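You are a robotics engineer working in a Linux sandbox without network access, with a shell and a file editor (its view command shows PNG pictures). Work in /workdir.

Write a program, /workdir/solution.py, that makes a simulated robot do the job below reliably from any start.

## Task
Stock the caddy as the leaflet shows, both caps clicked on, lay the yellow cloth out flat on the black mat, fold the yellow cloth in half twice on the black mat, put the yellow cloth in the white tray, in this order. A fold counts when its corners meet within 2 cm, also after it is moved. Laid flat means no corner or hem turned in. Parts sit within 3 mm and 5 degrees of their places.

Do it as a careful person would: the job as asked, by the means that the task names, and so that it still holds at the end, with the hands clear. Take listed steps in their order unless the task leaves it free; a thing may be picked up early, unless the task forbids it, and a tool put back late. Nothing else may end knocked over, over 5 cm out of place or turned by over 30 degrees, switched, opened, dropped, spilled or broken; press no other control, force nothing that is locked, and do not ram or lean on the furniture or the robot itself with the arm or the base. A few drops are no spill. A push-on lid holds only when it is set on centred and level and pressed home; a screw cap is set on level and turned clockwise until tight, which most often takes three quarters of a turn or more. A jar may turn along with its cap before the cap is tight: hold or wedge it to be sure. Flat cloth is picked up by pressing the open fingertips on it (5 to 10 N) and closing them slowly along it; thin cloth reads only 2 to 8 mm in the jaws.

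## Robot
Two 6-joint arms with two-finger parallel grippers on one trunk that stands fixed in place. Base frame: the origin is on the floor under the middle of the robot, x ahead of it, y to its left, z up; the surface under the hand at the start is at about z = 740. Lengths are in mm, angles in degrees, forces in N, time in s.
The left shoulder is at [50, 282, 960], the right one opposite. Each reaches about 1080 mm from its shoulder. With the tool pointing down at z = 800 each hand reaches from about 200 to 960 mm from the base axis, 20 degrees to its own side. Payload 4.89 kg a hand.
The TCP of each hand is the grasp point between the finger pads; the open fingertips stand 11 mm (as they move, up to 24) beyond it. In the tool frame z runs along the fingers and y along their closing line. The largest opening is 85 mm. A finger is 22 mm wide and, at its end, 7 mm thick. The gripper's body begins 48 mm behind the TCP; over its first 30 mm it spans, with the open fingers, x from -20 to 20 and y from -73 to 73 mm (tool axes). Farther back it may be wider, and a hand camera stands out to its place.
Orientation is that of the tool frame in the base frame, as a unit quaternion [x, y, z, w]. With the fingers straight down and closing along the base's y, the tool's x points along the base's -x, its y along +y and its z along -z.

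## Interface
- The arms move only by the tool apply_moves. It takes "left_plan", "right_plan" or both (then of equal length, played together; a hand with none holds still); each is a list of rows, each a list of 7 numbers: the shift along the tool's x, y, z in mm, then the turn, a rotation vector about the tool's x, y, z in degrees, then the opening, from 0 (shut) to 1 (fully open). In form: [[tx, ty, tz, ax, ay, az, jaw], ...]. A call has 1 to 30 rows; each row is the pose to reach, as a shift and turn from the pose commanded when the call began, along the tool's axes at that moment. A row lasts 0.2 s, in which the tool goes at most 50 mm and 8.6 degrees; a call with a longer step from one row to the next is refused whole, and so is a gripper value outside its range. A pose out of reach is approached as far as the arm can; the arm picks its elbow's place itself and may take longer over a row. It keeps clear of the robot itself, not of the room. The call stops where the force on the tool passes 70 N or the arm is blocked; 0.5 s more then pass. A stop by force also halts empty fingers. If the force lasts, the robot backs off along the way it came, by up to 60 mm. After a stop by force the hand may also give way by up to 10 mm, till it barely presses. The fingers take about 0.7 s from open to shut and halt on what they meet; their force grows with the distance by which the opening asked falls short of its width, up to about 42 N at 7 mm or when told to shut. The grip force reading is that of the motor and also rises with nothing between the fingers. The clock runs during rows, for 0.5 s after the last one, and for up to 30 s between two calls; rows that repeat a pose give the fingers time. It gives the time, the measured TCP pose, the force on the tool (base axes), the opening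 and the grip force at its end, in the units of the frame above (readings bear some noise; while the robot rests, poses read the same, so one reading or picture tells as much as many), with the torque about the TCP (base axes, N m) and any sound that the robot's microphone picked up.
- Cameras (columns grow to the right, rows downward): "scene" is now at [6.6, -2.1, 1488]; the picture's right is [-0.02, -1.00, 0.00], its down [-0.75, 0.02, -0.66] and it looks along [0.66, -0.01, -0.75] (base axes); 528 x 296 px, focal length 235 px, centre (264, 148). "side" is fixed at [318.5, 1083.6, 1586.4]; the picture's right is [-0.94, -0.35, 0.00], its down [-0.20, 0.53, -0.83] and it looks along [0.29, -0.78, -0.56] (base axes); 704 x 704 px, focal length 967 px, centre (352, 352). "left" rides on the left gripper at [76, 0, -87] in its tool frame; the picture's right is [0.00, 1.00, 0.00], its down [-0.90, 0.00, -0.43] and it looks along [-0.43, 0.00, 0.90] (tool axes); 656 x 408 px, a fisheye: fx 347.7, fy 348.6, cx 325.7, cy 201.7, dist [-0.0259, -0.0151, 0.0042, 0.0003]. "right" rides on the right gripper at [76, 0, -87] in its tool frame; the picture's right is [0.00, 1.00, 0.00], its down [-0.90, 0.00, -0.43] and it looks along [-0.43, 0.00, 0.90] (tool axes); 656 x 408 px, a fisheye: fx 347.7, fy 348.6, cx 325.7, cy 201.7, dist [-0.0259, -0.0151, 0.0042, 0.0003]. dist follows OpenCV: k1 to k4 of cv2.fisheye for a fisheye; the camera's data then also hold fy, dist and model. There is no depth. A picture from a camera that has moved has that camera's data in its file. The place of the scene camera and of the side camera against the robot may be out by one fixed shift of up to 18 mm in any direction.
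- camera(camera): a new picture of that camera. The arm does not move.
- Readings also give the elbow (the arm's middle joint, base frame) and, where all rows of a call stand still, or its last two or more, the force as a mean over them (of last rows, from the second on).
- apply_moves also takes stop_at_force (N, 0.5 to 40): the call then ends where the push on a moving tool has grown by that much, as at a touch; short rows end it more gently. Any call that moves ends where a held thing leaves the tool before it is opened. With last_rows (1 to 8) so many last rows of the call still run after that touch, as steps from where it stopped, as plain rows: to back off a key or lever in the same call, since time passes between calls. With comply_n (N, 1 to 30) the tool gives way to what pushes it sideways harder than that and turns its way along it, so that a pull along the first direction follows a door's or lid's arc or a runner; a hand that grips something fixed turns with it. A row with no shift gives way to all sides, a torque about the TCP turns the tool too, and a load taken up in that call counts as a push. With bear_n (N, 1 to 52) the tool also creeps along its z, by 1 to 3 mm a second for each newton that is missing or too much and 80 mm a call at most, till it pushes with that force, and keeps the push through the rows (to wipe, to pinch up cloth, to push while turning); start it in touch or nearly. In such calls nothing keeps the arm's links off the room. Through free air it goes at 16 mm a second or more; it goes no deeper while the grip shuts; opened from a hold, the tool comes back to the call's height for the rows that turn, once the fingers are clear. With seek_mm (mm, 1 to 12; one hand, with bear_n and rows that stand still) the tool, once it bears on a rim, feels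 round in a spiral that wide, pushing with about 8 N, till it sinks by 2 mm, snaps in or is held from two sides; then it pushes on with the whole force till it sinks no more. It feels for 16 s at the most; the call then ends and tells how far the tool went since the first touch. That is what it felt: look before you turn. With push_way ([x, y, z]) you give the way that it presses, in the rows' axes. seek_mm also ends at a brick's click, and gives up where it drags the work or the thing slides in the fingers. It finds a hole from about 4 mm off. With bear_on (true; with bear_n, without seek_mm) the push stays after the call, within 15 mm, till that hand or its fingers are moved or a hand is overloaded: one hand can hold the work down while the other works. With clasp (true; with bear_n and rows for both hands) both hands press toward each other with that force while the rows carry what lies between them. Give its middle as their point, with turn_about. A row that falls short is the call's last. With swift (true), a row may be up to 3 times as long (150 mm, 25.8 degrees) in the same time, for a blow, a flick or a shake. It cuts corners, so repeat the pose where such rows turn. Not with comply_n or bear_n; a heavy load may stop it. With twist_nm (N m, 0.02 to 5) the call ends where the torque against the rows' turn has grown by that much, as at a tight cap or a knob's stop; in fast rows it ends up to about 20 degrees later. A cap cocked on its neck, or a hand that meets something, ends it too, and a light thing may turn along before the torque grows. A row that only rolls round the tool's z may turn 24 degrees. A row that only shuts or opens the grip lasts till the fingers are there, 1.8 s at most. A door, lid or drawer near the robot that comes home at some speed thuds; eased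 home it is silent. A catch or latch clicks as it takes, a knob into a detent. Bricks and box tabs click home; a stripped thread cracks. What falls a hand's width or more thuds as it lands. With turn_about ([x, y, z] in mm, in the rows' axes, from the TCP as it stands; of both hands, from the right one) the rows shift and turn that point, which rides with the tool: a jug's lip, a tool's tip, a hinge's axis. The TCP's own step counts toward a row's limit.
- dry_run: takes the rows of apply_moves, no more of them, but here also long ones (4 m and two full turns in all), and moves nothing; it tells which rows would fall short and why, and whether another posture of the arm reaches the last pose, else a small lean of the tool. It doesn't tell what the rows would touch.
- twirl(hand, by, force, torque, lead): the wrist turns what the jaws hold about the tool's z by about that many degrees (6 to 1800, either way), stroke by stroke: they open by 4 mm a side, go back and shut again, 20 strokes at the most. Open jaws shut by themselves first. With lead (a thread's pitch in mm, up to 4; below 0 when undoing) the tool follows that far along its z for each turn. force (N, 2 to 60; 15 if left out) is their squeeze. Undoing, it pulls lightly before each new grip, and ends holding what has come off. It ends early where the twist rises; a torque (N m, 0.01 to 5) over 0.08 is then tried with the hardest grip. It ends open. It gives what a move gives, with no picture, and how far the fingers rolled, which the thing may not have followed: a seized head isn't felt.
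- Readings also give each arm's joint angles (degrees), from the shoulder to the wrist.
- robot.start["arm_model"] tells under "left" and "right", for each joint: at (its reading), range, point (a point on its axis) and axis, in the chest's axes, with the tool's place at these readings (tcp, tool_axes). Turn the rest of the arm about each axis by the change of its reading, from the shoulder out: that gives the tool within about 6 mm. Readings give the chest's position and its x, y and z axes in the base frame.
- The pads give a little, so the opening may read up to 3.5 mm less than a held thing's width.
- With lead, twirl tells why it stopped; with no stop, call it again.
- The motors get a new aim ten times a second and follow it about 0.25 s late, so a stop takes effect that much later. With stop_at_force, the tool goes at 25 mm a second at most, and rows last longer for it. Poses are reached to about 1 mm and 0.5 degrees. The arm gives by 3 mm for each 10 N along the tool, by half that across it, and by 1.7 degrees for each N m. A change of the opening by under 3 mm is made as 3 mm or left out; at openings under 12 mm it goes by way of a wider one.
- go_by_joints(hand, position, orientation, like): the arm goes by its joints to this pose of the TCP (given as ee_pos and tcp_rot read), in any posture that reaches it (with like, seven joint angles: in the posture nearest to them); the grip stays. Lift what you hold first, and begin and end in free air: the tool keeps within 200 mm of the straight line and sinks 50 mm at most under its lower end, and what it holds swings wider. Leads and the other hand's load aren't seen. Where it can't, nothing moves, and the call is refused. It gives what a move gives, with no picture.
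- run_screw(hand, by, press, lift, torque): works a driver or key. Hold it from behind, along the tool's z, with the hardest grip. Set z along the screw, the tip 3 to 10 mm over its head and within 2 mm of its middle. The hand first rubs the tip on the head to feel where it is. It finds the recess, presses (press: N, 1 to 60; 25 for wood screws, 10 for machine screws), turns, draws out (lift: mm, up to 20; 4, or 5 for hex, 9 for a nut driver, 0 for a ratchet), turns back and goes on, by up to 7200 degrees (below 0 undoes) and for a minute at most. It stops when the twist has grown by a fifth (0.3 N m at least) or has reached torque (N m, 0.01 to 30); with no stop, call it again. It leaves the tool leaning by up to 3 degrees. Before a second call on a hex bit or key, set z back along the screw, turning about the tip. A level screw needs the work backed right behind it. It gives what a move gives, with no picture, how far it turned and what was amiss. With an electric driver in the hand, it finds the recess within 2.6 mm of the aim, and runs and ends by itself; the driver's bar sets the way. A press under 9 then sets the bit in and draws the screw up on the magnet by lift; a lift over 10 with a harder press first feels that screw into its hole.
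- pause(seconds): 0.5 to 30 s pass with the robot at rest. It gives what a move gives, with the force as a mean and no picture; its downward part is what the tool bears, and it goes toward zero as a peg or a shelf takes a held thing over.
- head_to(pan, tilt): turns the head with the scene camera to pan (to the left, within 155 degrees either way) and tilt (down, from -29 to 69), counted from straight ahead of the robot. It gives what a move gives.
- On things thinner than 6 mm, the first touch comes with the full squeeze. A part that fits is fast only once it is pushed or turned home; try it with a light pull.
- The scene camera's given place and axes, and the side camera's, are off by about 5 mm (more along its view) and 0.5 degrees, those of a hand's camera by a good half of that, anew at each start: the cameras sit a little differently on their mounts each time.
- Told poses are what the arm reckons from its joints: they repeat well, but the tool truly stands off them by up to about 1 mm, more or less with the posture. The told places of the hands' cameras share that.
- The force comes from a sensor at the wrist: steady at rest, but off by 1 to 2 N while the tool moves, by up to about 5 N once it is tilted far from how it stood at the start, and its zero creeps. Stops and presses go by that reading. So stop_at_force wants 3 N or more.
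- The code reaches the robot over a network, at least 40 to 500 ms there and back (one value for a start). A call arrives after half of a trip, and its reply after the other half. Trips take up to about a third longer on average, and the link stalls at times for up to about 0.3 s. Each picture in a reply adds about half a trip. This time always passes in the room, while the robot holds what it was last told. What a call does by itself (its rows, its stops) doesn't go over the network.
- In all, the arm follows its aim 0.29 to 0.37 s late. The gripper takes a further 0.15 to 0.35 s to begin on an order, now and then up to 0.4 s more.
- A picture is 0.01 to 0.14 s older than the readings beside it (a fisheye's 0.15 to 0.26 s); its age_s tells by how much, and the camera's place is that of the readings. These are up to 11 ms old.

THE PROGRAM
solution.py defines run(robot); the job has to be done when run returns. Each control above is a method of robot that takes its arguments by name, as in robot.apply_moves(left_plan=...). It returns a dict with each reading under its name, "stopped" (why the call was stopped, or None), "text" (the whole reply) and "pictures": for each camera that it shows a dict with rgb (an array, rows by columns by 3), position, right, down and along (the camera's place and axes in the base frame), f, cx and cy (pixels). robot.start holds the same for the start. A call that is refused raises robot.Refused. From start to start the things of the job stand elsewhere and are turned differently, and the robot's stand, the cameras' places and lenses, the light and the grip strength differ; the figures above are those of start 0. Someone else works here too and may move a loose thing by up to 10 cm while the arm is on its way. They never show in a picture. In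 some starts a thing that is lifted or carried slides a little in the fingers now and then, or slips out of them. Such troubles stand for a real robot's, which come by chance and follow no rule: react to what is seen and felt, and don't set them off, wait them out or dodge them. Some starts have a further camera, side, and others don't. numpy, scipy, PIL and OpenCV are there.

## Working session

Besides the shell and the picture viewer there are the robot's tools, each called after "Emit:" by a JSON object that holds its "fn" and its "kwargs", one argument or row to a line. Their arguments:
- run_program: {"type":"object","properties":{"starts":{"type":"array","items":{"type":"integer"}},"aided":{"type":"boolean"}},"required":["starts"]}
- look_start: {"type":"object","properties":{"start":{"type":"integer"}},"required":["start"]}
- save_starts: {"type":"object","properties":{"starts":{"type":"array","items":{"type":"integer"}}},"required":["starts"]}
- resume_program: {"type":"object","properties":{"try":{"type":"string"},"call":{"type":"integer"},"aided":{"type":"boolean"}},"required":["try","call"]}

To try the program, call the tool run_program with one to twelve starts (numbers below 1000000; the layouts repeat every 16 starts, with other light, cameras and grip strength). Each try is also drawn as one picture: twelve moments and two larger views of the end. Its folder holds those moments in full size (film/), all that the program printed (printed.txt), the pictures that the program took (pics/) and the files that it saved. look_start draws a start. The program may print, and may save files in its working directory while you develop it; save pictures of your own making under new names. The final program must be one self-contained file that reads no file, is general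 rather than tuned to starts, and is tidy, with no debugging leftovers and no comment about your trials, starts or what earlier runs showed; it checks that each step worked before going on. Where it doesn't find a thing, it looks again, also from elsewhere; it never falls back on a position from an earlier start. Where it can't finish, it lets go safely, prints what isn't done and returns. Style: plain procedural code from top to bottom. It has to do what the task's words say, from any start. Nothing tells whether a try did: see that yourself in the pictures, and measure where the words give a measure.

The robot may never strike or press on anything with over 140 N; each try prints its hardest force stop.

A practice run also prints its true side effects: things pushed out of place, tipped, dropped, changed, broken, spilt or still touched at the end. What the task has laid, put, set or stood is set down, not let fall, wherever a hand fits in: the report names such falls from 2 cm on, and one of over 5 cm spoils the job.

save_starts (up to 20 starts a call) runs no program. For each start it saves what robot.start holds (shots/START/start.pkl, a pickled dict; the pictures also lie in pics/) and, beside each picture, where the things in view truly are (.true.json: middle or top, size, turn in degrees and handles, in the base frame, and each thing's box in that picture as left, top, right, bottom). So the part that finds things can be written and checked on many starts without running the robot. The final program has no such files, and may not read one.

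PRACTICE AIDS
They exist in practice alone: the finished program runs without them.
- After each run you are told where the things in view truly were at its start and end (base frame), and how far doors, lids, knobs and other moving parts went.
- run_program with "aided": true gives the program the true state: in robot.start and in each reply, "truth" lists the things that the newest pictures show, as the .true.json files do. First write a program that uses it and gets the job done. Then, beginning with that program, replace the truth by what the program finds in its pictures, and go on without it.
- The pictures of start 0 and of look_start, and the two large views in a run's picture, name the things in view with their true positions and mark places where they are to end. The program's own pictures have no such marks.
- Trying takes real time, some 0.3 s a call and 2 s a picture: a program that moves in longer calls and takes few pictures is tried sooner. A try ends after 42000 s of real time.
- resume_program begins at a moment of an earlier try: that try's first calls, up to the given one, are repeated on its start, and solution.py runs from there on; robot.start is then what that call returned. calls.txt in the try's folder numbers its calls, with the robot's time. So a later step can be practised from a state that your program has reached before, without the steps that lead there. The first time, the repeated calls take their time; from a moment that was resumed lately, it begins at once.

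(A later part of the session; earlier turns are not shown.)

View /workdir/v/scenes.png

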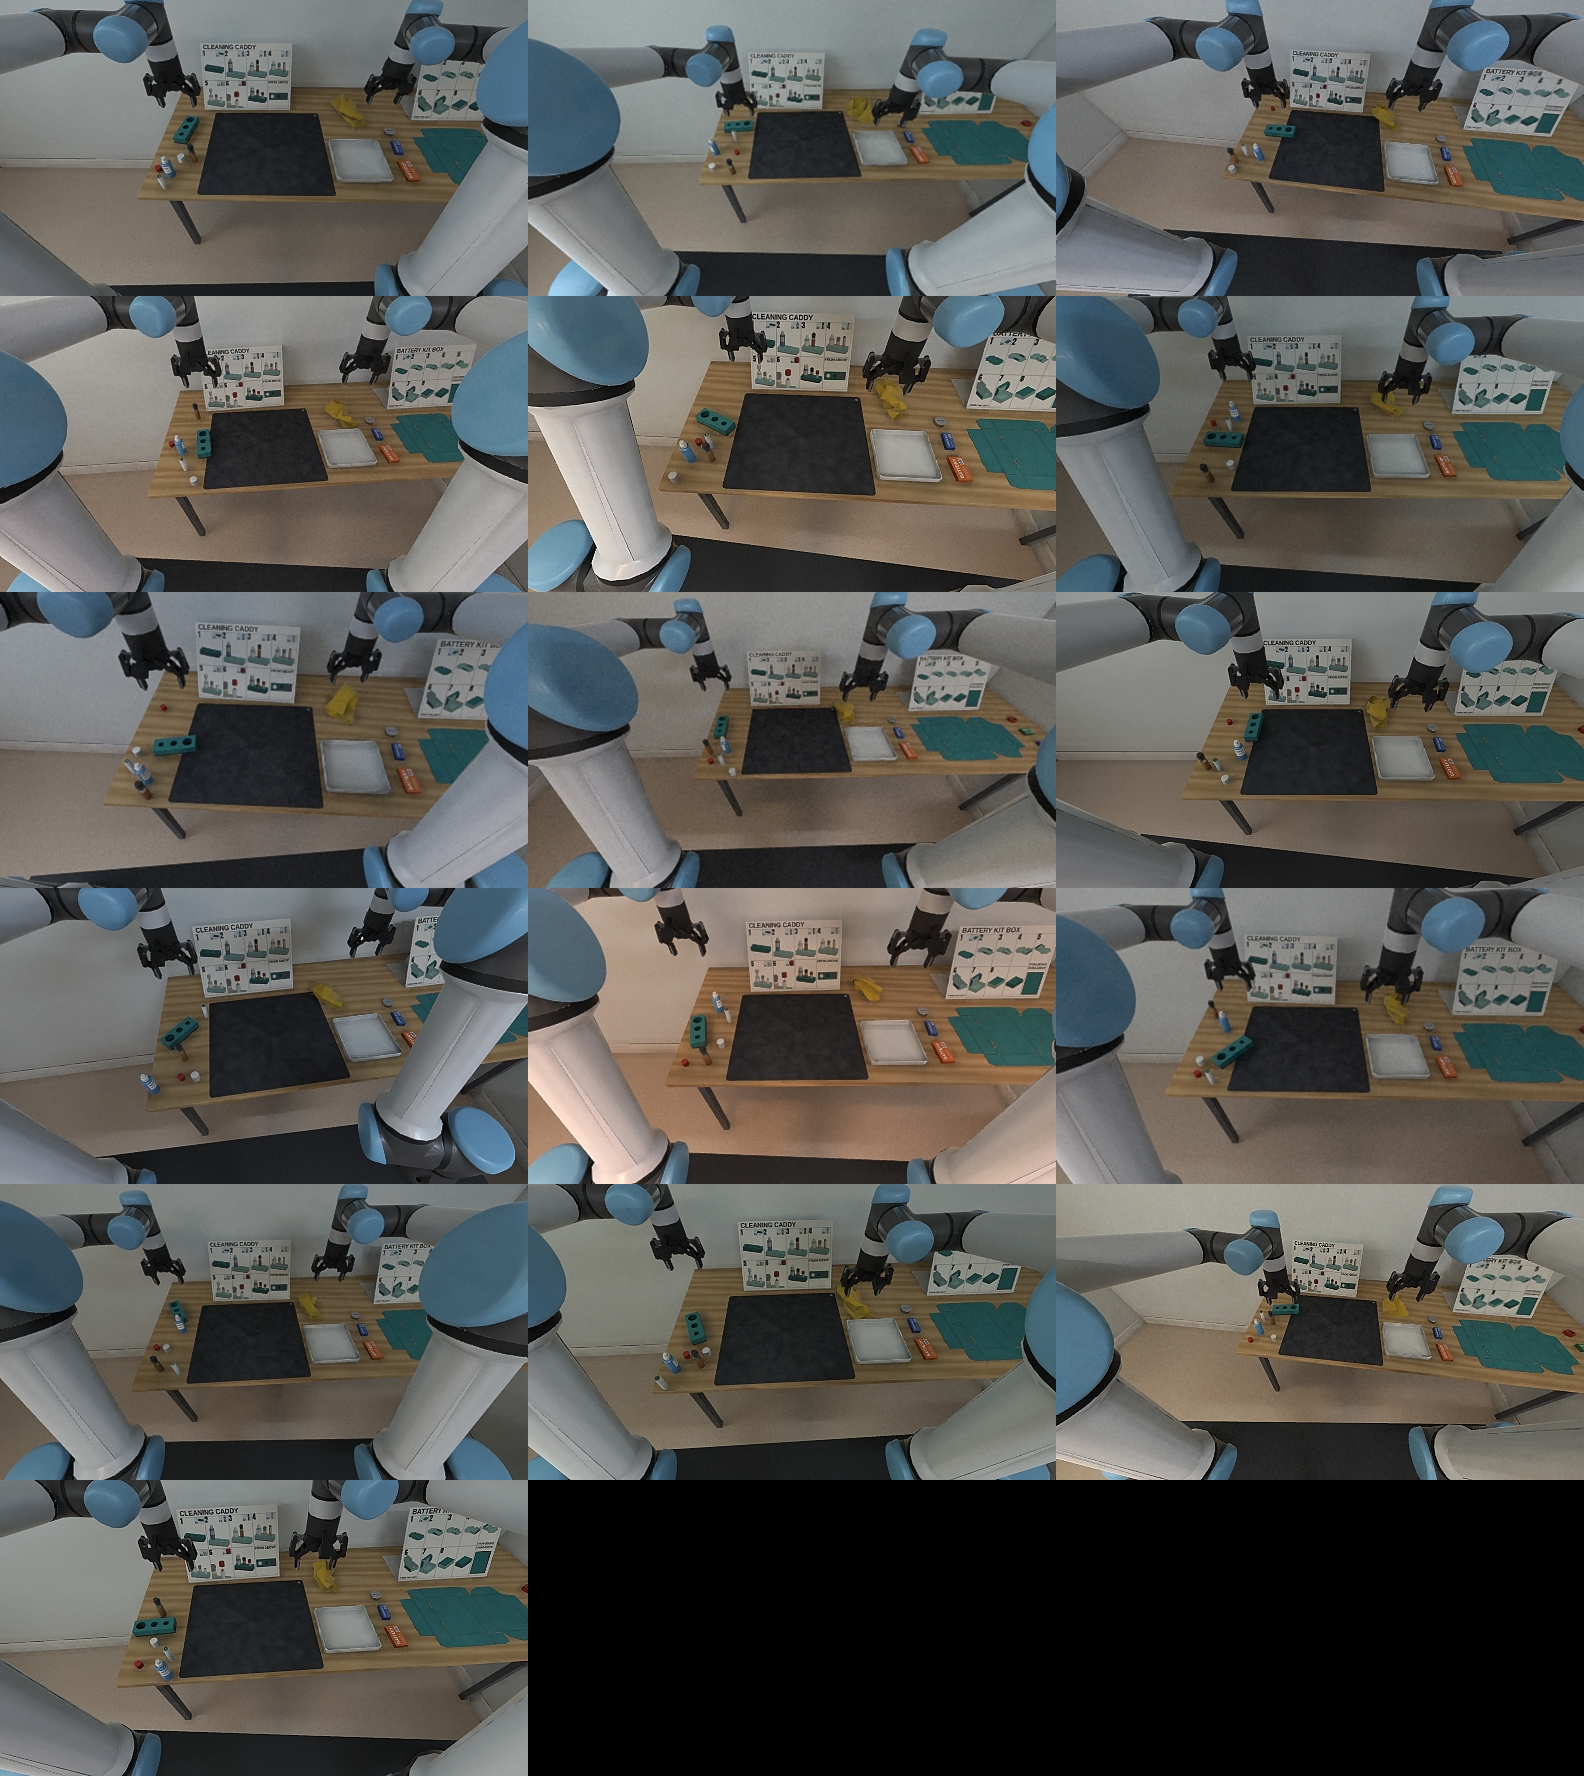

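View /workdir/v/leaf.png

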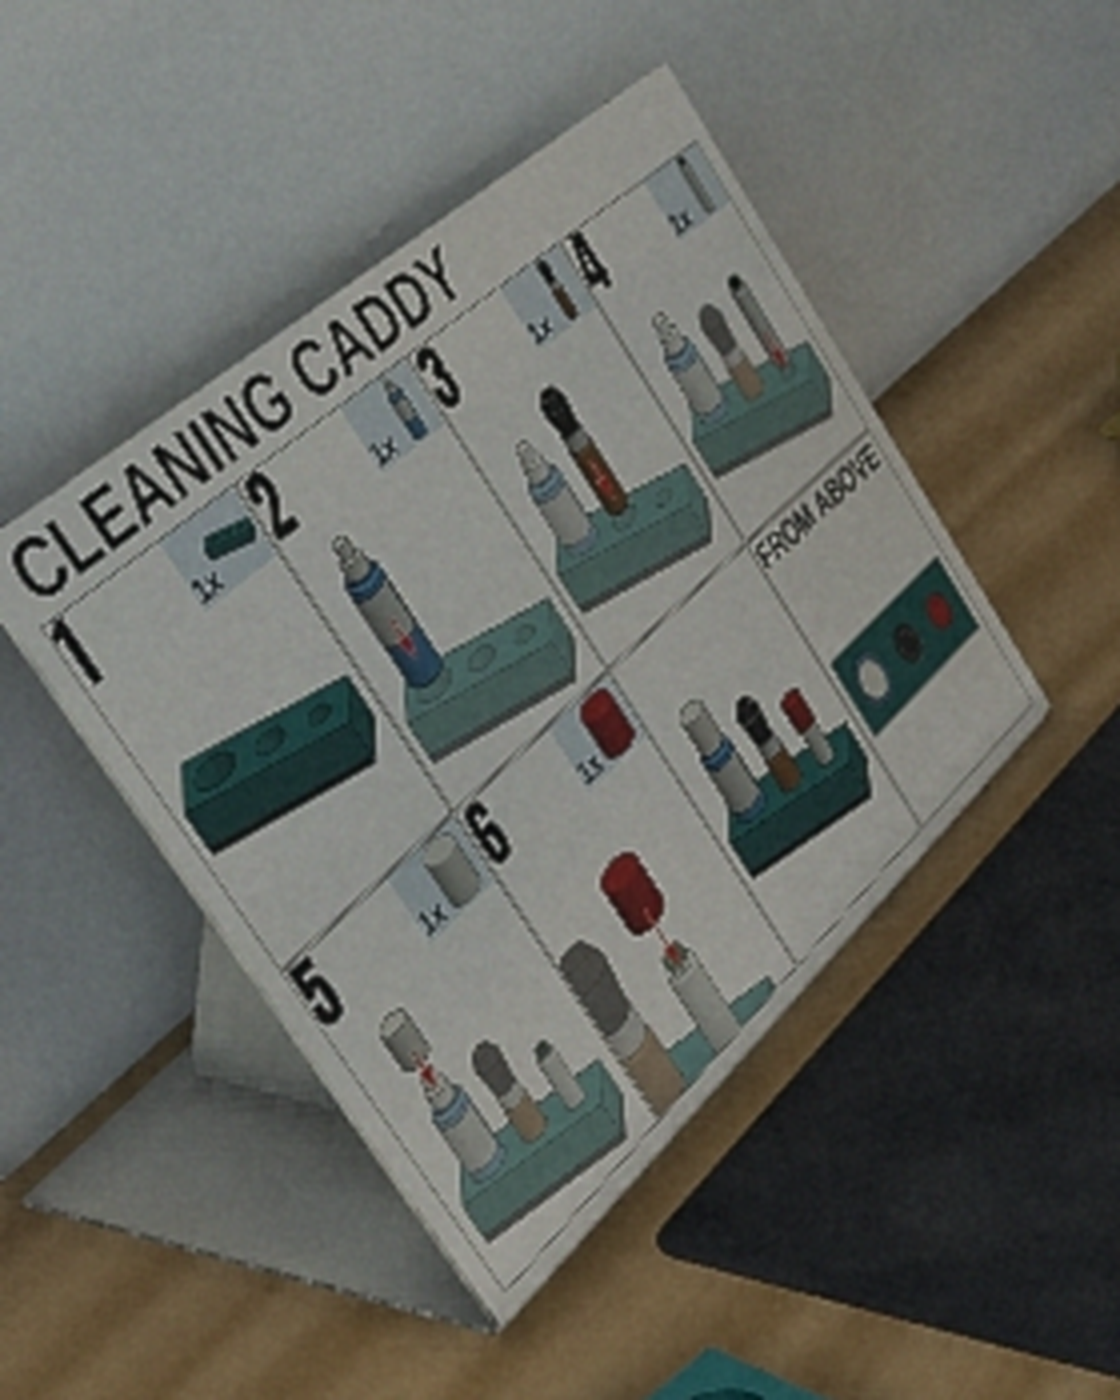

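```bash
cd /workdir; cat > tr.py <<'E'
import json,glob,pickle
def truth(i):
    d={}
    for f in sorted(glob.glob(f'shots/{i}/pics/*.true.json')):
        for t in json.load(open(f))['things']:
            n=t['name']+('_top' if 'top' in t and t['name']=='white tray' else '')
            d[n]=t
    return d
def start(i): return pickle.load(open(f'shots/{i}/start.pkl','rb'))
E
python3 -c "
from tr import *
for i in range(16):
    d=truth(i); s=start(i)
    print('==',i,list(s['pictures']), s['left_ee_pos'], s['right_ee_pos'], s['chest position'], s['head pan, tilt'], s['pictures']['scene']['f'], s['pictures']['left']['f'])
    for n in ['cleaning caddy','screen spray','dusting brush','swab tube','spray cap','swab tube top','black mat','white tray']:
        t=d.get(n)
        if t: print('  ',n,t.get('centre',t.get('top')),t['size'],t['yaw'],t.get('foot_top_z'))
    t=d['yellow cloth']; print('  cloth',t['centre'],t['top_z'],t['own_corners'],t['lies_open'])
    print('  ',[n for n in d][9:])
"
```

```text
== 0 ['scene', 'right', 'left', 'side'] [588.2, 247.4, 1046.5] [661.8, -411.2, 995.6] [0.0, -0.0, 959.9] [-1.3, 48.5] 234.8 347.7
   cleaning caddy [786.0, 333.0, 756.0] [150.0, 56.0, 32.0] 168.0 [740.0, 772.0]
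   screen spray [548.0, 345.0, 792.0] [34.0, 34.0, 103.0] -125.0 [740.0, 843.0]
   dusting brush [615.0, 269.0, 787.0] [27.0, 27.0, 93.0] -102.0 [740.0, 833.0]
   swab tube [493.0, 355.0, 773.0] [19.0, 19.0, 66.0] 165.0 [740.0, 806.0]
   spray cap [620.0, 320.0, 754.0] [27.0, 27.0, 28.0] 44.0 [740.0, 768.0]
   swab tube top [571.0, 399.0, 750.0] [24.0, 24.0, 21.0] -161.0 [740.0, 761.0]
   black mat [683.0, -21.0, 742.0] [490.0, 450.0] -91.0 None
   white tray [604.0, -384.0, 752.0] [205.0, 205.0, 24.0] -91.0 [740.0, 764.0]
  cloth [924.0, -416.0, 759.0] 798.0 [[915.0, -433.0, 741.0], [1016.0, -378.0, 741.0], [949.0, -463.0, 773.0], [812.0, -466.0, 741.0]] 0.23
   ['white tray', 'bit packet', 'pick tin', 'battery packet', 'teal kit box inner wall', 'teal kit box wall top', 'teal kit box front wall']
== 1 ['scene', 'right', 'left', 'side'] [607.9, 215.2, 987.1] [549.8, -340.4, 997.8] [0.1, 0.1, 960.0] [1.5, 48.2] 199.2 347.7
   cleaning caddy [785.0, 301.0, 756.0] [150.0, 56.0, 32.0] 97.0 [740.0, 772.0]
   screen spray [609.0, 378.0, 792.0] [34.0, 34.0, 103.0] -163.0 [740.0, 843.0]
   dusting brush [498.0, 273.0, 787.0] [27.0, 27.0, 93.0] -13.0 [740.0, 833.0]
   swab tube [697.0, 299.0, 773.0] [19.0, 19.0, 66.0] -139.0 [740.0, 806.0]
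   spray cap [516.0, 366.0, 754.0] [27.0, 27.0, 28.0] -176.0 [740.0, 768.0]
   swab tube top [608.0, 277.0, 750.0] [24.0, 24.0, 21.0] -98.0 [740.0, 761.0]
   black mat [704.0, -37.0, 742.0] [490.0, 450.0] -88.0 None
   white tray [649.0, -404.0, 752.0] [205.0, 205.0, 24.0] -88.0 [740.0, 764.0]
  cloth [972.0, -387.0, 757.0] 794.0 [[955.0, -403.0, 741.0], [1066.0, -358.0, 741.0], [1033.0, -310.0, 741.0], [826.0, -426.0, 741.0]] 0.32
   ['white tray', 'battery packet', 'bit packet', 'pick tin']
== 2 ['scene', 'right', 'left', 'side'] [519.1, 211.7, 1056.9] [507.8, -237.1, 1076.7] [-0.1, -0.1, 959.9] [3.9, 52.0] 192.1 347.7
   cleaning caddy [677.0, 258.0, 758.0] [150.0, 56.0, 32.0] 86.0 [740.0, 775.0]
   screen spray [513.0, 321.0, 792.0] [34.0, 34.0, 103.0] 173.0 [740.0, 843.0]
   dusting brush [488.0, 430.0, 787.0] [27.0, 27.0, 93.0] -172.0 [740.0, 833.0]
   swab tube [534.0, 393.0, 773.0] [19.0, 19.0, 66.0] 75.0 [740.0, 806.0]
   spray cap [438.0, 427.0, 754.0] [27.0, 27.0, 28.0] 144.0 [740.0, 768.0]
   swab tube top [859.0, 337.0, 750.0] [24.0, 24.0, 21.0] -33.0 [740.0, 761.0]
   black mat [618.0, -2.0, 742.0] [490.0, 450.0] -94.0 None
   white tray [523.0, -361.0, 752.0] [205.0, 205.0, 24.0] -94.0 [740.0, 764.0]
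  cloth [823.0, -295.0, 760.0] 797.0 [[805.0, -305.0, 741.0], [910.0, -273.0, 742.0], [814.0, -351.0, 761.0], [718.0, -346.0, 741.0]] 0.2
   ['white tray', 'battery packet']
== 3 ['scene', 'right', 'left', 'side'] [616.0, 231.5, 1089.2] [671.2, -296.5, 1077.6] [0.2, -0.1, 960.0] [2.1, 48.2] 217.3 347.7
   cleaning caddy [652.0, 300.0, 757.0] [150.0, 56.0, 32.0] -166.0 [740.0, 775.0]
   screen spray [610.0, 388.0, 792.0] [34.0, 34.0, 103.0] 44.0 [740.0, 843.0]
   dusting brush [839.0, 375.0, 787.0] [27.0, 27.0, 93.0] -45.0 [740.0, 833.0]
   swab tube [518.0, 348.0, 773.0] [19.0, 19.0, 66.0] -36.0 [740.0, 806.0]
   spray cap [454.0, 295.0, 754.0] [27.0, 27.0, 28.0] -43.0 [740.0, 768.0]
   swab tube top [647.0, 449.0, 750.0] [24.0, 24.0, 21.0] 175.0 [740.0, 761.0]
   black mat [683.0, 35.0, 742.0] [490.0, 450.0] -83.0 None
   white tray [658.0, -336.0, 752.0] [205.0, 205.0, 24.0] -83.0 [740.0, 764.0]
  cloth [899.0, -352.0, 759.0] 795.0 [[884.0, -367.0, 741.0], [1001.0, -331.0, 742.0], [897.0, -388.0, 775.0], [792.0, -400.0, 741.0]] 0.21
   ['white tray', 'bit packet', 'battery packet', 'pick tin']
== 4 ['scene', 'right', 'left', 'side'] [694.6, 240.0, 986.8] [529.4, -184.5, 1044.6] [0.1, -0.1, 959.9] [7.4, 53.3] 244.4 347.7
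   cleaning caddy [605.0, 376.0, 756.0] [150.0, 56.0, 32.0] -113.0 [740.0, 772.0]
   screen spray [434.0, 412.0, 792.0] [34.0, 34.0, 103.0] 98.0 [740.0, 843.0]
   dusting brush [440.0, 339.0, 787.0] [27.0, 27.0, 93.0] 55.0 [740.0, 833.0]
   swab tube [496.0, 359.0, 773.0] [19.0, 19.0, 66.0] -36.0 [740.0, 806.0]
   spray cap [350.0, 437.0, 754.0] [27.0, 27.0, 28.0] -151.0 [740.0, 768.0]
   swab tube top [504.0, 408.0, 750.0] [24.0, 24.0, 21.0] -60.0 [740.0, 761.0]
   black mat [584.0, 41.0, 742.0] [490.0, 450.0] -86.0 None
   white tray [540.0, -329.0, 752.0] [205.0, 205.0, 24.0] -86.0 [740.0, 764.0]
  cloth [838.0, -318.0, 760.0] 795.0 [[835.0, -335.0, 741.0], [942.0, -280.0, 742.0], [858.0, -372.0, 768.0], [723.0, -353.0, 741.0]] 0.22
   ['leaflet', 'white tray', 'battery packet', 'bit packet']
== 5 ['scene', 'right', 'left', 'side'] [703.9, 343.9, 1012.0] [617.0, -202.3, 1011.3] [0.1, -0.1, 960.2] [3.2, 49.0] 236.1 347.7
   cleaning caddy [638.0, 447.0, 756.0] [150.0, 56.0, 32.0] -91.0 [740.0, 772.0]
   screen spray [776.0, 437.0, 792.0] [34.0, 34.0, 103.0] -93.0 [740.0, 843.0]
   dusting brush [450.0, 435.0, 787.0] [27.0, 27.0, 93.0] 81.0 [740.0, 833.0]
   swab tube [708.0, 440.0, 773.0] [19.0, 19.0, 66.0] 35.0 [740.0, 806.0]
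   spray cap [514.0, 379.0, 754.0] [27.0, 27.0, 28.0] -151.0 [740.0, 768.0]
   swab tube top [737.0, 530.0, 750.0] [24.0, 24.0, 21.0] 170.0 [740.0, 761.0]
   black mat [654.0, 117.0, 742.0] [490.0, 450.0] -87.0 None
   white tray [607.0, -252.0, 752.0] [205.0, 205.0, 24.0] -87.0 [740.0, 764.0]
  cloth [933.0, -240.0, 761.0] 801.0 [[910.0, -261.0, 741.0], [1008.0, -211.0, 742.0], [933.0, -291.0, 778.0], [852.0, -307.0, 741.0]] 0.2
   ['white tray', 'bit packet', 'battery packet', 'leaflet', 'pick tin', 'teal kit box inner wall']
== 6 ['scene', 'right', 'left', 'side'] [521.0, 206.8, 1080.3] [597.7, -314.4, 1007.9] [0.0, 0.2, 960.0] [-4.3, 51.8] 244.2 347.7
   cleaning caddy [575.0, 273.0, 758.0] [150.0, 56.0, 32.0] 92.0 [740.0, 775.0]
   screen spray [444.0, 349.0, 792.0] [34.0, 34.0, 103.0] -5.0 [740.0, 843.0]
   dusting brush [384.0, 336.0, 787.0] [27.0, 27.0, 93.0] -24.0 [740.0, 833.0]
   swab tube [483.0, 403.0, 773.0] [19.0, 19.0, 66.0] 154.0 [740.0, 806.0]
   spray cap [559.0, 406.0, 754.0] [27.0, 27.0, 28.0] 136.0 [740.0, 768.0]
   swab tube top [789.0, 355.0, 750.0] [24.0, 24.0, 21.0] 104.0 [740.0, 761.0]
   black mat [558.0, -3.0, 742.0] [490.0, 450.0] -97.0 None
   white tray [445.0, -357.0, 752.0] [205.0, 205.0, 24.0] -97.0 [740.0, 764.0]
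  cloth [755.0, -411.0, 769.0] 819.0 [[744.0, -405.0, 741.0], [828.0, -366.0, 744.0], [693.0, -391.0, 748.0], [647.0, -396.0, 742.0]] 0.2
   ['white tray', 'pick tin', 'bit packet', 'battery packet']
== 7 ['scene', 'right', 'left', 'side'] [704.7, 293.0, 1032.2] [551.9, -247.0, 1079.8] [0.1, -0.1, 960.0] [-1.0, 48.1] 191.6 347.7
   cleaning caddy [762.0, 356.0, 756.0] [150.0, 56.0, 32.0] -176.0 [740.0, 772.0]
   screen spray [602.0, 297.0, 792.0] [34.0, 34.0, 103.0] -162.0 [740.0, 843.0]
   dusting brush [596.0, 376.0, 787.0] [27.0, 27.0, 93.0] -50.0 [740.0, 833.0]
   swab tube [529.0, 302.0, 773.0] [19.0, 19.0, 66.0] -17.0 [740.0, 806.0]
   spray cap [476.0, 247.0, 754.0] [27.0, 27.0, 28.0] -140.0 [740.0, 768.0]
   swab tube top [539.0, 361.0, 750.0] [24.0, 24.0, 21.0] 76.0 [740.0, 761.0]
   black mat [697.0, -37.0, 742.0] [490.0, 450.0] -90.0 None
   white tray [626.0, -402.0, 752.0] [205.0, 205.0, 24.0] -90.0 [740.0, 764.0]
  cloth [883.0, -337.0, 763.0] 801.0 [[873.0, -345.0, 741.0], [982.0, -318.0, 742.0], [879.0, -392.0, 774.0], [778.0, -367.0, 741.0]] 0.23
   ['white tray']
== 8 ['scene', 'right', 'left', 'side'] [510.1, 232.5, 1064.6] [519.5, -208.7, 1051.0] [0.2, 0.2, 959.8] [6.3, 49.9] 222.6 347.7
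   cleaning caddy [664.0, 370.0, 758.0] [150.0, 56.0, 32.0] -174.0 [740.0, 775.0]
   screen spray [504.0, 373.0, 792.0] [34.0, 34.0, 103.0] -68.0 [740.0, 843.0]
   dusting brush [439.0, 490.0, 787.0] [27.0, 27.0, 93.0] -144.0 [740.0, 833.0]
   swab tube [437.0, 438.0, 773.0] [19.0, 19.0, 66.0] 3.0 [740.0, 806.0]
   spray cap [390.0, 396.0, 754.0] [27.0, 27.0, 28.0] 176.0 [740.0, 768.0]
   swab tube top [689.0, 496.0, 750.0] [24.0, 24.0, 21.0] -33.0 [740.0, 761.0]
   black mat [595.0, 105.0, 742.0] [490.0, 450.0] -84.0 None
   white tray [563.0, -265.0, 752.0] [205.0, 205.0, 24.0] -84.0 [740.0, 764.0]
  cloth [835.0, -195.0, 763.0] 800.0 [[826.0, -211.0, 741.0], [935.0, -186.0, 741.0], [865.0, -206.0, 800.0], [724.0, -208.0, 741.0]] 0.22
   ['white tray', 'battery packet', 'bit packet', 'pick tin']
== 9 ['scene', 'right', 'left', 'side'] [574.1, 198.5, 1064.8] [676.7, -436.9, 1010.4] [0.1, 0.0, 960.2] [-6.7, 52.9] 228.9 347.7
   cleaning caddy [606.0, 279.0, 756.0] [150.0, 56.0, 32.0] -42.0 [740.0, 772.0]
   screen spray [373.0, 345.0, 792.0] [34.0, 34.0, 103.0] 1.0 [740.0, 843.0]
   dusting brush [487.0, 252.0, 787.0] [27.0, 27.0, 93.0] 44.0 [740.0, 833.0]
   swab tube [698.0, 179.0, 773.0] [19.0, 19.0, 66.0] 6.0 [740.0, 806.0]
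   spray cap [400.0, 204.0, 754.0] [27.0, 27.0, 28.0] -92.0 [740.0, 768.0]
   swab tube top [405.0, 256.0, 750.0] [24.0, 24.0, 21.0] -113.0 [740.0, 761.0]
   black mat [556.0, -87.0, 742.0] [490.0, 450.0] -88.0 None
   white tray [498.0, -454.0, 752.0] [205.0, 205.0, 24.0] -88.0 [740.0, 764.0]
  cloth [755.0, -367.0, 760.0] 808.0 [[737.0, -380.0, 741.0], [836.0, -323.0, 742.0], [739.0, -433.0, 755.0], [671.0, -440.0, 743.0]] 0.19
   ['white tray', 'pick tin', 'bit packet', 'battery packet', 'teal kit box inner wall']
== 10 ['scene', 'right', 'left', 'side'] [687.3, 359.4, 1069.3] [602.8, -307.7, 1090.7] [0.0, 0.1, 960.0] [2.0, 49.7] 243.7 347.7
   cleaning caddy [627.0, 406.0, 756.0] [150.0, 56.0, 32.0] -164.0 [740.0, 772.0]
   screen spray [761.0, 353.0, 792.0] [34.0, 34.0, 103.0] 1.0 [740.0, 843.0]
   dusting brush [484.0, 330.0, 787.0] [27.0, 27.0, 93.0] -70.0 [740.0, 833.0]
   swab tube [700.0, 296.0, 773.0] [19.0, 19.0, 66.0] 176.0 [740.0, 806.0]
   spray cap [567.0, 301.0, 754.0] [27.0, 27.0, 28.0] 152.0 [740.0, 768.0]
   swab tube top [476.0, 413.0, 750.0] [24.0, 24.0, 21.0] 157.0 [740.0, 761.0]
   black mat [652.0, 14.0, 742.0] [490.0, 450.0] -88.0 None
   white tray [597.0, -354.0, 752.0] [205.0, 205.0, 24.0] -88.0 [740.0, 764.0]
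  cloth [932.0, -305.0, 765.0] 803.0 [[919.0, -321.0, 742.0], [1030.0, -302.0, 742.0], [907.0, -366.0, 741.0], [839.0, -339.0, 741.0]] 0.19
   ['white tray', 'battery packet', 'bit packet', 'pick tin']
== 11 ['scene', 'right', 'left', 'side'] [682.3, 292.6, 1016.8] [536.4, -161.4, 1087.8] [0.1, -0.2, 960.0] [0.7, 46.6] 244.8 347.7
   cleaning caddy [624.0, 347.0, 758.0] [150.0, 56.0, 32.0] -39.0 [740.0, 775.0]
   screen spray [757.0, 410.0, 792.0] [34.0, 34.0, 103.0] 102.0 [740.0, 843.0]
   dusting brush [837.0, 482.0, 787.0] [27.0, 27.0, 93.0] 87.0 [740.0, 833.0]
   swab tube [496.0, 387.0, 773.0] [19.0, 19.0, 66.0] -35.0 [740.0, 806.0]
   spray cap [579.0, 457.0, 754.0] [27.0, 27.0, 28.0] 111.0 [740.0, 768.0]
   swab tube top [524.0, 451.0, 750.0] [24.0, 24.0, 21.0] 31.0 [740.0, 761.0]
   black mat [692.0, 84.0, 742.0] [490.0, 450.0] -90.0 None
   white tray [624.0, -281.0, 752.0] [205.0, 205.0, 24.0] -90.0 [740.0, 764.0]
  cloth [916.0, -341.0, 761.0] 805.0 [[905.0, -341.0, 741.0], [1033.0, -357.0, 742.0], [865.0, -395.0, 768.0], [814.0, -316.0, 741.0]] 0.22
   ['white tray', 'leaflet']
== 12 ['scene', 'right', 'left', 'side'] [683.7, 352.9, 1002.3] [672.6, -268.9, 1020.2] [0.1, 0.1, 960.0] [-1.2, 49.6] 202.2 347.7
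   cleaning caddy [772.0, 423.0, 756.0] [150.0, 56.0, 32.0] -150.0 [740.0, 772.0]
   screen spray [655.0, 368.0, 792.0] [34.0, 34.0, 103.0] -106.0 [740.0, 843.0]
   dusting brush [443.0, 408.0, 787.0] [27.0, 27.0, 93.0] 29.0 [740.0, 833.0]
   swab tube [428.0, 331.0, 773.0] [19.0, 19.0, 66.0] -173.0 [740.0, 806.0]
   spray cap [544.0, 409.0, 754.0] [27.0, 27.0, 28.0] -91.0 [740.0, 768.0]
   swab tube top [552.0, 459.0, 750.0] [24.0, 24.0, 21.0] 160.0 [740.0, 761.0]
   black mat [621.0, 53.0, 742.0] [490.0, 450.0] -87.0 None
   white tray [568.0, -315.0, 752.0] [205.0, 205.0, 24.0] -87.0 [740.0, 764.0]
  cloth [827.0, -258.0, 762.0] 803.0 [[810.0, -275.0, 741.0], [918.0, -250.0, 742.0], [744.0, -300.0, 756.0], [725.0, -297.0, 741.0]] 0.17
   ['white tray', 'bit packet', 'pick tin', 'battery packet', 'teal kit box inner wall']
== 13 ['scene', 'right', 'left', 'side'] [657.2, 295.9, 1033.3] [539.6, -267.8, 995.5] [-0.2, 0.1, 960.1] [-3.1, 50.8] 232.0 347.7
   cleaning caddy [632.0, 345.0, 756.0] [150.0, 56.0, 32.0] -159.0 [740.0, 772.0]
   screen spray [446.0, 381.0, 792.0] [34.0, 34.0, 103.0] 48.0 [740.0, 843.0]
   dusting brush [457.0, 293.0, 787.0] [27.0, 27.0, 93.0] -67.0 [740.0, 833.0]
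   swab tube [377.0, 400.0, 773.0] [19.0, 19.0, 66.0] -48.0 [740.0, 806.0]
   spray cap [508.0, 278.0, 754.0] [27.0, 27.0, 28.0] -163.0 [740.0, 768.0]
   swab tube top [502.0, 353.0, 750.0] [24.0, 24.0, 21.0] 119.0 [740.0, 761.0]
   black mat [602.0, -15.0, 742.0] [490.0, 450.0] -90.0 None
   white tray [530.0, -380.0, 752.0] [205.0, 205.0, 24.0] -90.0 [740.0, 764.0]
  cloth [763.0, -336.0, 758.0] 803.0 [[743.0, -331.0, 741.0], [867.0, -298.0, 742.0], [777.0, -389.0, 743.0], [666.0, -419.0, 741.0]] 0.25
   ['white tray', 'battery packet', 'bit packet', 'pick tin']
== 14 ['scene', 'right', 'left', 'side'] [536.5, 161.4, 1020.0] [488.1, -275.2, 1079.7] [0.1, 0.0, 960.1] [1.1, 50.0] 180.2 347.7
   cleaning caddy [775.0, 217.0, 757.0] [150.0, 56.0, 32.0] 93.0 [740.0, 775.0]
   screen spray [610.0, 330.0, 792.0] [34.0, 34.0, 103.0] 144.0 [740.0, 843.0]
   dusting brush [677.0, 277.0, 787.0] [27.0, 27.0, 93.0] -35.0 [740.0, 833.0]
   swab tube [703.0, 333.0, 773.0] [19.0, 19.0, 66.0] -41.0 [740.0, 806.0]
   spray cap [567.0, 251.0, 754.0] [27.0, 27.0, 28.0] 165.0 [740.0, 768.0]
   swab tube top [557.0, 370.0, 750.0] [24.0, 24.0, 21.0] 129.0 [740.0, 761.0]
   black mat [674.0, -55.0, 742.0] [490.0, 450.0] -97.0 None
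   white tray [562.0, -410.0, 752.0] [205.0, 205.0, 24.0] -97.0 [740.0, 764.0]
  cloth [826.0, -423.0, 762.0] 807.0 [[796.0, -441.0, 744.0], [894.0, -421.0, 742.0], [773.0, -426.0, 756.0], [731.0, -475.0, 741.0]] 0.23
   ['white tray']
== 15 ['scene', 'right', 'left', 'side'] [555.1, 281.1, 1039.1] [547.0, -121.6, 1059.2] [-0.2, 0.0, 960.2] [2.3, 52.1] 237.4 347.7
   cleaning caddy [550.0, 444.0, 756.0] [150.0, 56.0, 32.0] -81.0 [740.0, 772.0]
   screen spray [352.0, 342.0, 792.0] [34.0, 34.0, 103.0] -21.0 [740.0, 843.0]
   dusting brush [625.0, 438.0, 787.0] [27.0, 27.0, 93.0] -32.0 [740.0, 833.0]
   swab tube [418.0, 347.0, 773.0] [19.0, 19.0, 66.0] 76.0 [740.0, 806.0]
   spray cap [478.0, 423.0, 754.0] [27.0, 27.0, 28.0] 66.0 [740.0, 768.0]
   swab tube top [388.0, 452.0, 750.0] [24.0, 24.0, 21.0] -25.0 [740.0, 761.0]
   black mat [599.0, 79.0, 742.0] [490.0, 450.0] -84.0 None
   white tray [567.0, -291.0, 752.0] [205.0, 205.0, 24.0] -84.0 [740.0, 764.0]
  cloth [877.0, -245.0, 762.0] 812.0 [[864.0, -262.0, 742.0], [975.0, -243.0, 742.0], [850.0, -294.0, 756.0], [776.0, -287.0, 741.0]] 0.19
   ['white tray', 'leaflet']
```

```bash
cd /workdir; cat > lib0.py <<'E'
import pickle, time
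import numpy as np, cv2
from scipy.spatial.transform import Rotation as Rot

S = {}
def down(yaw=0.0, pitch=0.0, roll=0.0):
    return Rot.from_euler('z', yaw, degrees=True).as_matrix() @ Rot.from_euler('y', pitch, degrees=True).as_matrix() @ Rot.from_euler('x', roll, degrees=True).as_matrix() @ np.diag([-1.0, 1, -1])
def note(r):
    S['r'] = r
    return r
def pose(h):
    r = S['r']
    return np.array(r[h + '_ee_pos'], float), Rot.from_quat(r[h + '_tcp_rot']).as_matrix()
JAW = {'left': 1.0, 'right': 1.0}
def go(robot, step=45, turn=8, hold=0, **kw):
    goals = {h: kw.pop(h) for h in ('left', 'right') if h in kw}
    n = 1; d = {}
    for h, g in goals.items():
        p0, R0 = pose(h)
        p, R, j = g
        p = p0 if p is None else np.array(p, float); R = R0 if R is None else R
        j = JAW[h] if j is None else j
        t = R0.T @ (p - p0); w = Rot.from_matrix(R0.T @ R).as_rotvec(degrees=True)
        d[h] = t, w, j
        n = max(n, int(np.ceil(np.linalg.norm(t) / step)), int(np.ceil(np.linalg.norm(w) / turn)))
        JAW[h] = j
    if n + hold > 30: raise ValueError(n)
    plans = {h + '_plan': [[*map(float, t * min(1, k / n)), *map(float, w * min(1, k / n)), float(j)] for k in range(1, n + 1 + hold)] for h, (t, w, j) in d.items()}
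    t0 = time.time()
    r = note(robot.apply_moves(**plans, **kw))
    print('go', n, 'rows', '%.1fs' % (time.time() - t0), 't', r['time_s'], r['stopped'], list(r.get('pictures', {})), *[(h, r[h + '_ee_pos'], r[h + '_force'], r[h + '_width']) for h in d])
    return r
def shot(robot, cam, name):
    t0 = time.time()
    r = robot.camera(camera=cam)
    p = r['pictures'][cam]
    pickle.dump((p, r.get('truth'), {k: v for k, v in r.items() if k not in ('pictures',)}), open(name + '.pkl', 'wb'))
    print('shot', name, '%.1fs' % (time.time() - t0))
    return r
E
cat lib0.py > solution.py; cat >> solution.py <<'E'

def run(robot):
    note(robot.start)
    T = {t['name']: t for t in robot.start['truth']}
    print(type(robot.start['truth']), list(T))
    c = np.array(T['yellow cloth']['centre'])
    r = go(robot, left=([600, 340, 950], down(0, 0), 1), right=([c[0] - 20, c[1], 900], down(), 1))
    print(r['text']); print(r.keys())
    r = shot(robot, 'left', 'a'); print(r['text']); print(r.keys())
    shot(robot, 'right', 'b')
    go(robot, left=([800, 333, 850], down(0, 0), 1), right=([c[0] , c[1], 830], down(), 1))
    shot(robot, 'left', 'c'); shot(robot, 'right', 'd')
    go(robot, left=([800, 333, 950], down(0, 0), 1))
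    go(robot, left=([850, 50, 950], down(0, -60), 1))
    shot(robot, 'left', 'e')
    go(robot, left=([580, 340, 950], down(0, 0), 1))
    go(robot, left=([560, 350, 880], down(0, 0), 1))
    shot(robot, 'left', 'f')
    go(robot, left=([560, 350, 1000], down(0, 0), 1))
    go(robot, right=([c[0], c[1], 755], down(), 1), stop_at_force=5)
    go(robot, right=(None, None, 0), hold=4)
    go(robot, right=([c[0], c[1], 1050], down(), 0))
    go(robot, right=([700, -50, 1100], down(), 0))
    shot(robot, 'scene', 'g'); shot(robot, 'side', 'h')
E
```

```text
(no output)
```

Emit:
{"fn": "run_program", "kwargs": {
  "starts": [0],
  "aided": true
}}

```text
start 0: the program ran to its end; ended at 32 s after 19 calls; force stops 0; side effects: polish cloth is still touched; picture: runs/002_start0/film.png
truly, at the start (base frame, mm): cleaning caddy middle [786.0, 333.0, 756.0], turned 168.0 degrees; screen spray middle [548.0, 345.0, 792.0], turned -125.0 degrees; dusting brush middle [615.0, 269.0, 787.0], turned -102.0 degrees; swab tube middle [493.0, 355.0, 773.0], turned 165.0 degrees; spray cap middle [620.0, 320.0, 754.0], turned 44.0 degrees; swab tube top middle [571.0, 399.0, 750.0], turned -161.0 degrees; yellow cloth middle [924.0, -416.0, 759.0], its own corners [[915.0, -433.0, 741.0], [1016.0, -378.0, 741.0], [949.0, -463.0, 773.0], [812.0, -466.0, 741.0]], 23% lying open; black mat top [683.0, -21.0, 742.0], turned -91.0 degrees; white tray top [604.0, -384.0, 744.0], turned -91.0 degrees; white tray middle [604.0, -384.0, 752.0], turned -91.0 degrees; bit packet middle [669.0, -566.0, 748.0], turned -5.0 degrees; pick tin middle [764.0, -568.0, 748.0], turned -91.0 degrees; battery packet middle [549.0, -563.0, 748.0], turned 2.0 degrees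; teal kit box inner wall middle [641.0, -689.0, 741.0], turned to -0.0 degrees (shut 90.0, open 0.0); teal kit box wall top middle [640.0, -718.0, 741.0], turned to -0.0 degrees (shut 90.0, open 0.0); teal kit box front wall middle [640.0, -747.0, 741.0], turned to -0.0 degrees (shut 90.0, open 0.0)
truly, at the end (base frame, mm): cleaning caddy middle [786.0, 333.0, 756.0], turned 168.0 degrees; screen spray middle [548.0, 345.0, 792.0], turned -125.0 degrees; dusting brush middle [615.0, 269.0, 787.0], turned -102.0 degrees; swab tube middle [493.0, 355.0, 773.0], turned 165.0 degrees; spray cap middle [620.0, 320.0, 754.0], turned 44.0 degrees; swab tube top middle [571.0, 399.0, 750.0], turned -161.0 degrees; yellow cloth middle [702.0, -49.0, 1081.0], its own corners [[688.0, -51.0, 1084.0], [776.0, -2.0, 989.0], [720.0, -53.0, 1083.0], [668.0, -115.0, 1033.0]], 15% lying open; black mat top [683.0, -21.0, 742.0], turned -91.0 degrees; white tray top [604.0, -384.0, 744.0], turned -91.0 degrees; leaflet middle [1033.0, 67.0, 873.0], turned -91.0 degrees
truly, parts that move: teal kit box inner wall turns from 90 (shut) to 0 (open) degrees: -0 at the start, -0 to -0 on the way, -0 at the end; teal kit box wall top turns from 90 (shut) to 0 (open) degrees: -0 at the start, -0 to -0 on the way, -0 at the end; teal kit box front wall turns from 90 (shut) to 0 (open) degrees: -0 at the start, -0 to -0 on the way, -0 at the end; teal kit box left front ear turns from 90 (shut) to 0 (open) degrees: -0 at the start, -0 to -0 on the way, -0 at the end
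, -0.4, 0.3], 85.2) ('right', [902.7, -416.9, 901.6], [0.1, -0.3, 0.0], 85.2)
time_s: 2.8
left_ee_pos: [599.9, 340.0, 949.7]
left_tcp_rot: [0.0, 1.0, 0.0, 0.001]
left_force: [-0.3, -0.4, 0.3]
left_ft_torque: [0.08, -0.04, 0.0]
left_width: 85.2
left_finger_force: 0.0
left_joint angles: [-5.8, 11.3, 0.0, 106.9, 118.3, 90.0, -5.8]
left_elbow: [143.9, 421.2, 1376.9]
right_ee_pos: [902.7, -416.9, 901.6]
right_tcp_rot: [0.0, 1.0, 0.0, 0.001]
right_force: [0.1, -0.3, 0.0]
right_ft_torque: [0.04, 0.02, 0.01]
right_width: 85.2
right_finger_force: 0.0
right_joint angles: [-9.0, 54.3, 0.0, 45.1, 99.5, 90.0, -8.9]
right_elbow: [401.7, -467.1, 1207.9]
left joints allow a turn about the tool's z of: [170.0, -180.0]
right joints allow a turn about the tool's z of: [180.0, -160.0]
chest position: [-0.1, -0.0, 959.9]
chest axes: [[1.0, 0.0001, 0.0001], [-0.0001, 1.0, 0.0], [-0.0001, 0.0, 1.0]]
head pan, tilt: [-1.3, 48.5]
dict_keys(['stopped', 'text', 'time_s', 'left_ee_pos', 'left_tcp_rot', 'left_force', 'left_ft_torque', 'left_width', 'left_finger_force', 'left_joint angles', 'left_elbow', 'right_ee_pos', 'right_tcp_rot', 'right_force', 'right_ft_torque', 'right_width', 'right_finger_force', 'right_joint angles', 'right_elbow', "left joints allow a turn about the tool's z of", "right joints allow a turn about the tool's z of", 'chest position', 'chest axes', 'head pan, tilt', 'truth', 'pictures'])
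shot a 1.0s
taken
dict_keys(['stopped', 'text', 'taken', 'truth', 'pictures'])
shot b 1.0s
go 5 rows 2.0s t 6.2 None [] ('left', [799.9, 333.0, 850.1], [-0.1, 0.0, 0.3], 85.2) ('right', [924.5, -415.3, 828.8], [0.5, 0.4, -0.2], 85.2)
shot c 0.9s
shot d 0.9s
go 3 rows 2.1s t 9.2 None [] ('left', [799.9, 333.2, 949.3], [-0.3, 0.0, 0.4], 85.2)
go 8 rows 2.4s t 11.7 None [] ('left', [848.4, 49.9, 950.5], [1.8, -1.3, -0.5], 85.2)
shot e 0.9s
go 9 rows 3.3s t 14.7 None [] ('left', [581.0, 340.3, 949.4], [-0.5, -0.3, -0.2], 85.2)
go 2 rows 1.6s t 15.9 None [] ('left', [560.3, 350.3, 880.7], [-0.4, -0.1, 0.3], 85.2)
shot f 0.8s
go 3 rows 1.5s t 17.7 None [] ('left', [560.0, 350.6, 999.8], [0.1, -0.1, 0.0], 85.2)
go 2 rows 12.9s t 22.4 None [] ('right', [924.3, -417.0, 754.3], [0.2, 0.0, 0.1], 85.2)
go 1 rows 36.1s t 26.2 None [] ('right', [926.2, -416.3, 766.6], [0.2, 0.1, 20.7], 10.8)
go 7 rows 26.2s t 28.4 None [] ('right', [924.6, -415.1, 1029.3], [0.1, 0.2, -0.9], 7.5)
go 10 rows 33.6s t 31.3 None [] ('right', [699.9, -49.6, 1098.7], [0.7, -0.7, -0.6], 7.5)
shot g 3.0s
shot h 5.1s
```

```bash
cd /workdir; ls -R runs/002_start0; cat runs/002_start0/calls.txt; head -5 runs/002_start0/printed.txt
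```

```text
runs/002_start0:
a.pkl
b.pkl
c.pkl
calls.txt
d.pkl
e.pkl
f.pkl
film
film.png
g.pkl
h.pkl
pics
printed.txt
solution.py

runs/002_start0/film:
00_0s.png
01_6s.png
02_6s.png
03_12s.png
04_18s.png
05_18s.png
06_26s.png
07_26s.png
08_31s.png
09_32s.png
10_32s.png
11_32s.png

runs/002_start0/pics:
000_left.json
000_left.png
000_right.json
000_right.png
000_scene.json
000_scene.png
000_side.json
000_side.png
002_left.json
002_left.png
003_right.json
003_right.png
006_left.json
006_left.png
007_right.json
007_right.png
011_left.json
011_left.png
014_left.json
014_left.png
023_scene.json
023_scene.png
024_side.json
024_side.png
1 2.8 s apply_moves
2 3.0 s camera
3 3.4 s camera
4 6.2 s apply_moves
5 6.5 s camera
6 6.8 s camera
7 9.2 s apply_moves
8 11.7 s apply_moves
9 11.9 s camera
10 14.7 s apply_moves
11 15.9 s apply_moves
12 16.2 s camera
13 17.7 s apply_moves
14 22.4 s apply_moves
15 26.2 s apply_moves
16 28.4 s apply_moves
17 31.3 s apply_moves
18 31.6 s camera
19 31.9 s camera
<class 'list'> ['cleaning caddy', 'screen spray', 'dusting brush', 'swab tube', 'spray cap', 'swab tube top', 'yellow cloth', 'black mat', 'white tray', 'bit packet', 'pick tin', 'battery packet', 'teal kit box inner wall', 'teal kit box wall top', 'teal kit box front wall']
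go 6 rows 2.2s t 2.8 None [] ('left', [599.9, 340.0, 949.7], [-0.3, -0.4, 0.3], 85.2) ('right', [902.7, -416.9, 901.6], [0.1, -0.3, 0.0], 85.2)
time_s: 2.8
left_ee_pos: [599.9, 340.0, 949.7]
left_tcp_rot: [0.0, 1.0, 0.0, 0.001]
```

View /workdir/runs/002_start0/film.png

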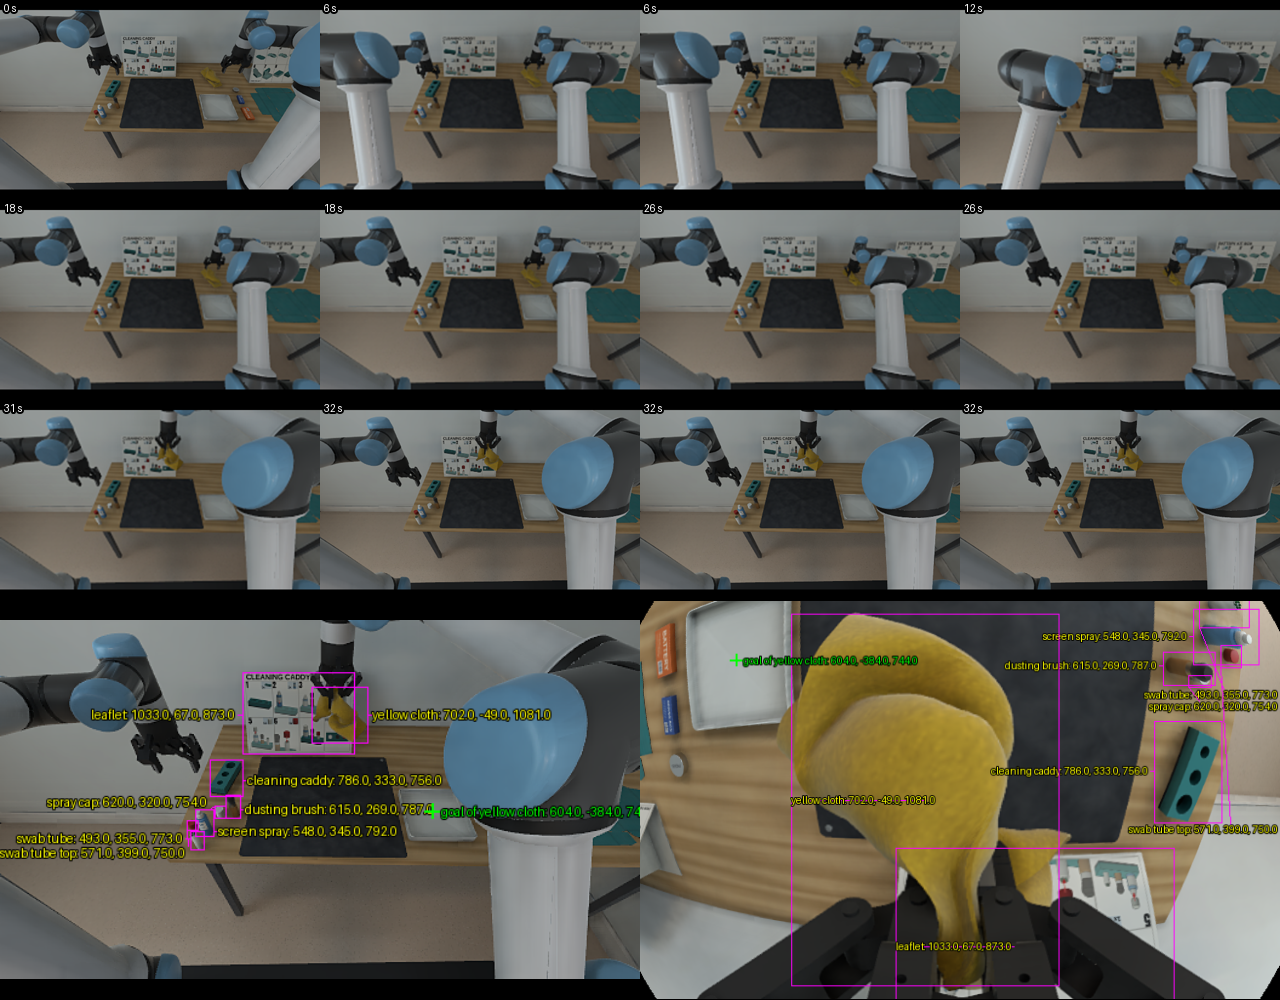

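```bash
cd /workdir; cat > mont.py <<'E'
import sys
from PIL import Image, ImageDraw
def mont(files, out, cols=2, scale=1.0, labels=None):
    ims=[Image.open(f).convert('RGB') if isinstance(f,str) else Image.fromarray(f) for f in files]
    ims=[i.resize((int(i.width*scale),int(i.height*scale)),Image.LANCZOS) for i in ims]
    w=max(i.width for i in ims); h=max(i.height for i in ims)
    W=Image.new('RGB',(w*cols,h*((len(ims)+cols-1)//cols)))
    for k,i in enumerate(ims):
        l=labels[k] if labels else (files[k].replace('runs/','').replace('/pics','') if isinstance(files[k],str) else str(k))
        ImageDraw.Draw(i).text((3,3),l,fill=(255,0,255))
        W.paste(i,((k%cols)*w,(k//cols)*h))
    W.save(out)
if __name__=='__main__':
    mont(sys.argv[4:],sys.argv[1],int(sys.argv[2]),float(sys.argv[3]))
E
P=runs/002_start0/pics; python3 mont.py v/m.png 2 1.4 $P/002_left.png $P/003_right.png $P/006_left.png $P/007_right.png $P/011_left.png $P/014_left.png
```

```text
(no output)
```

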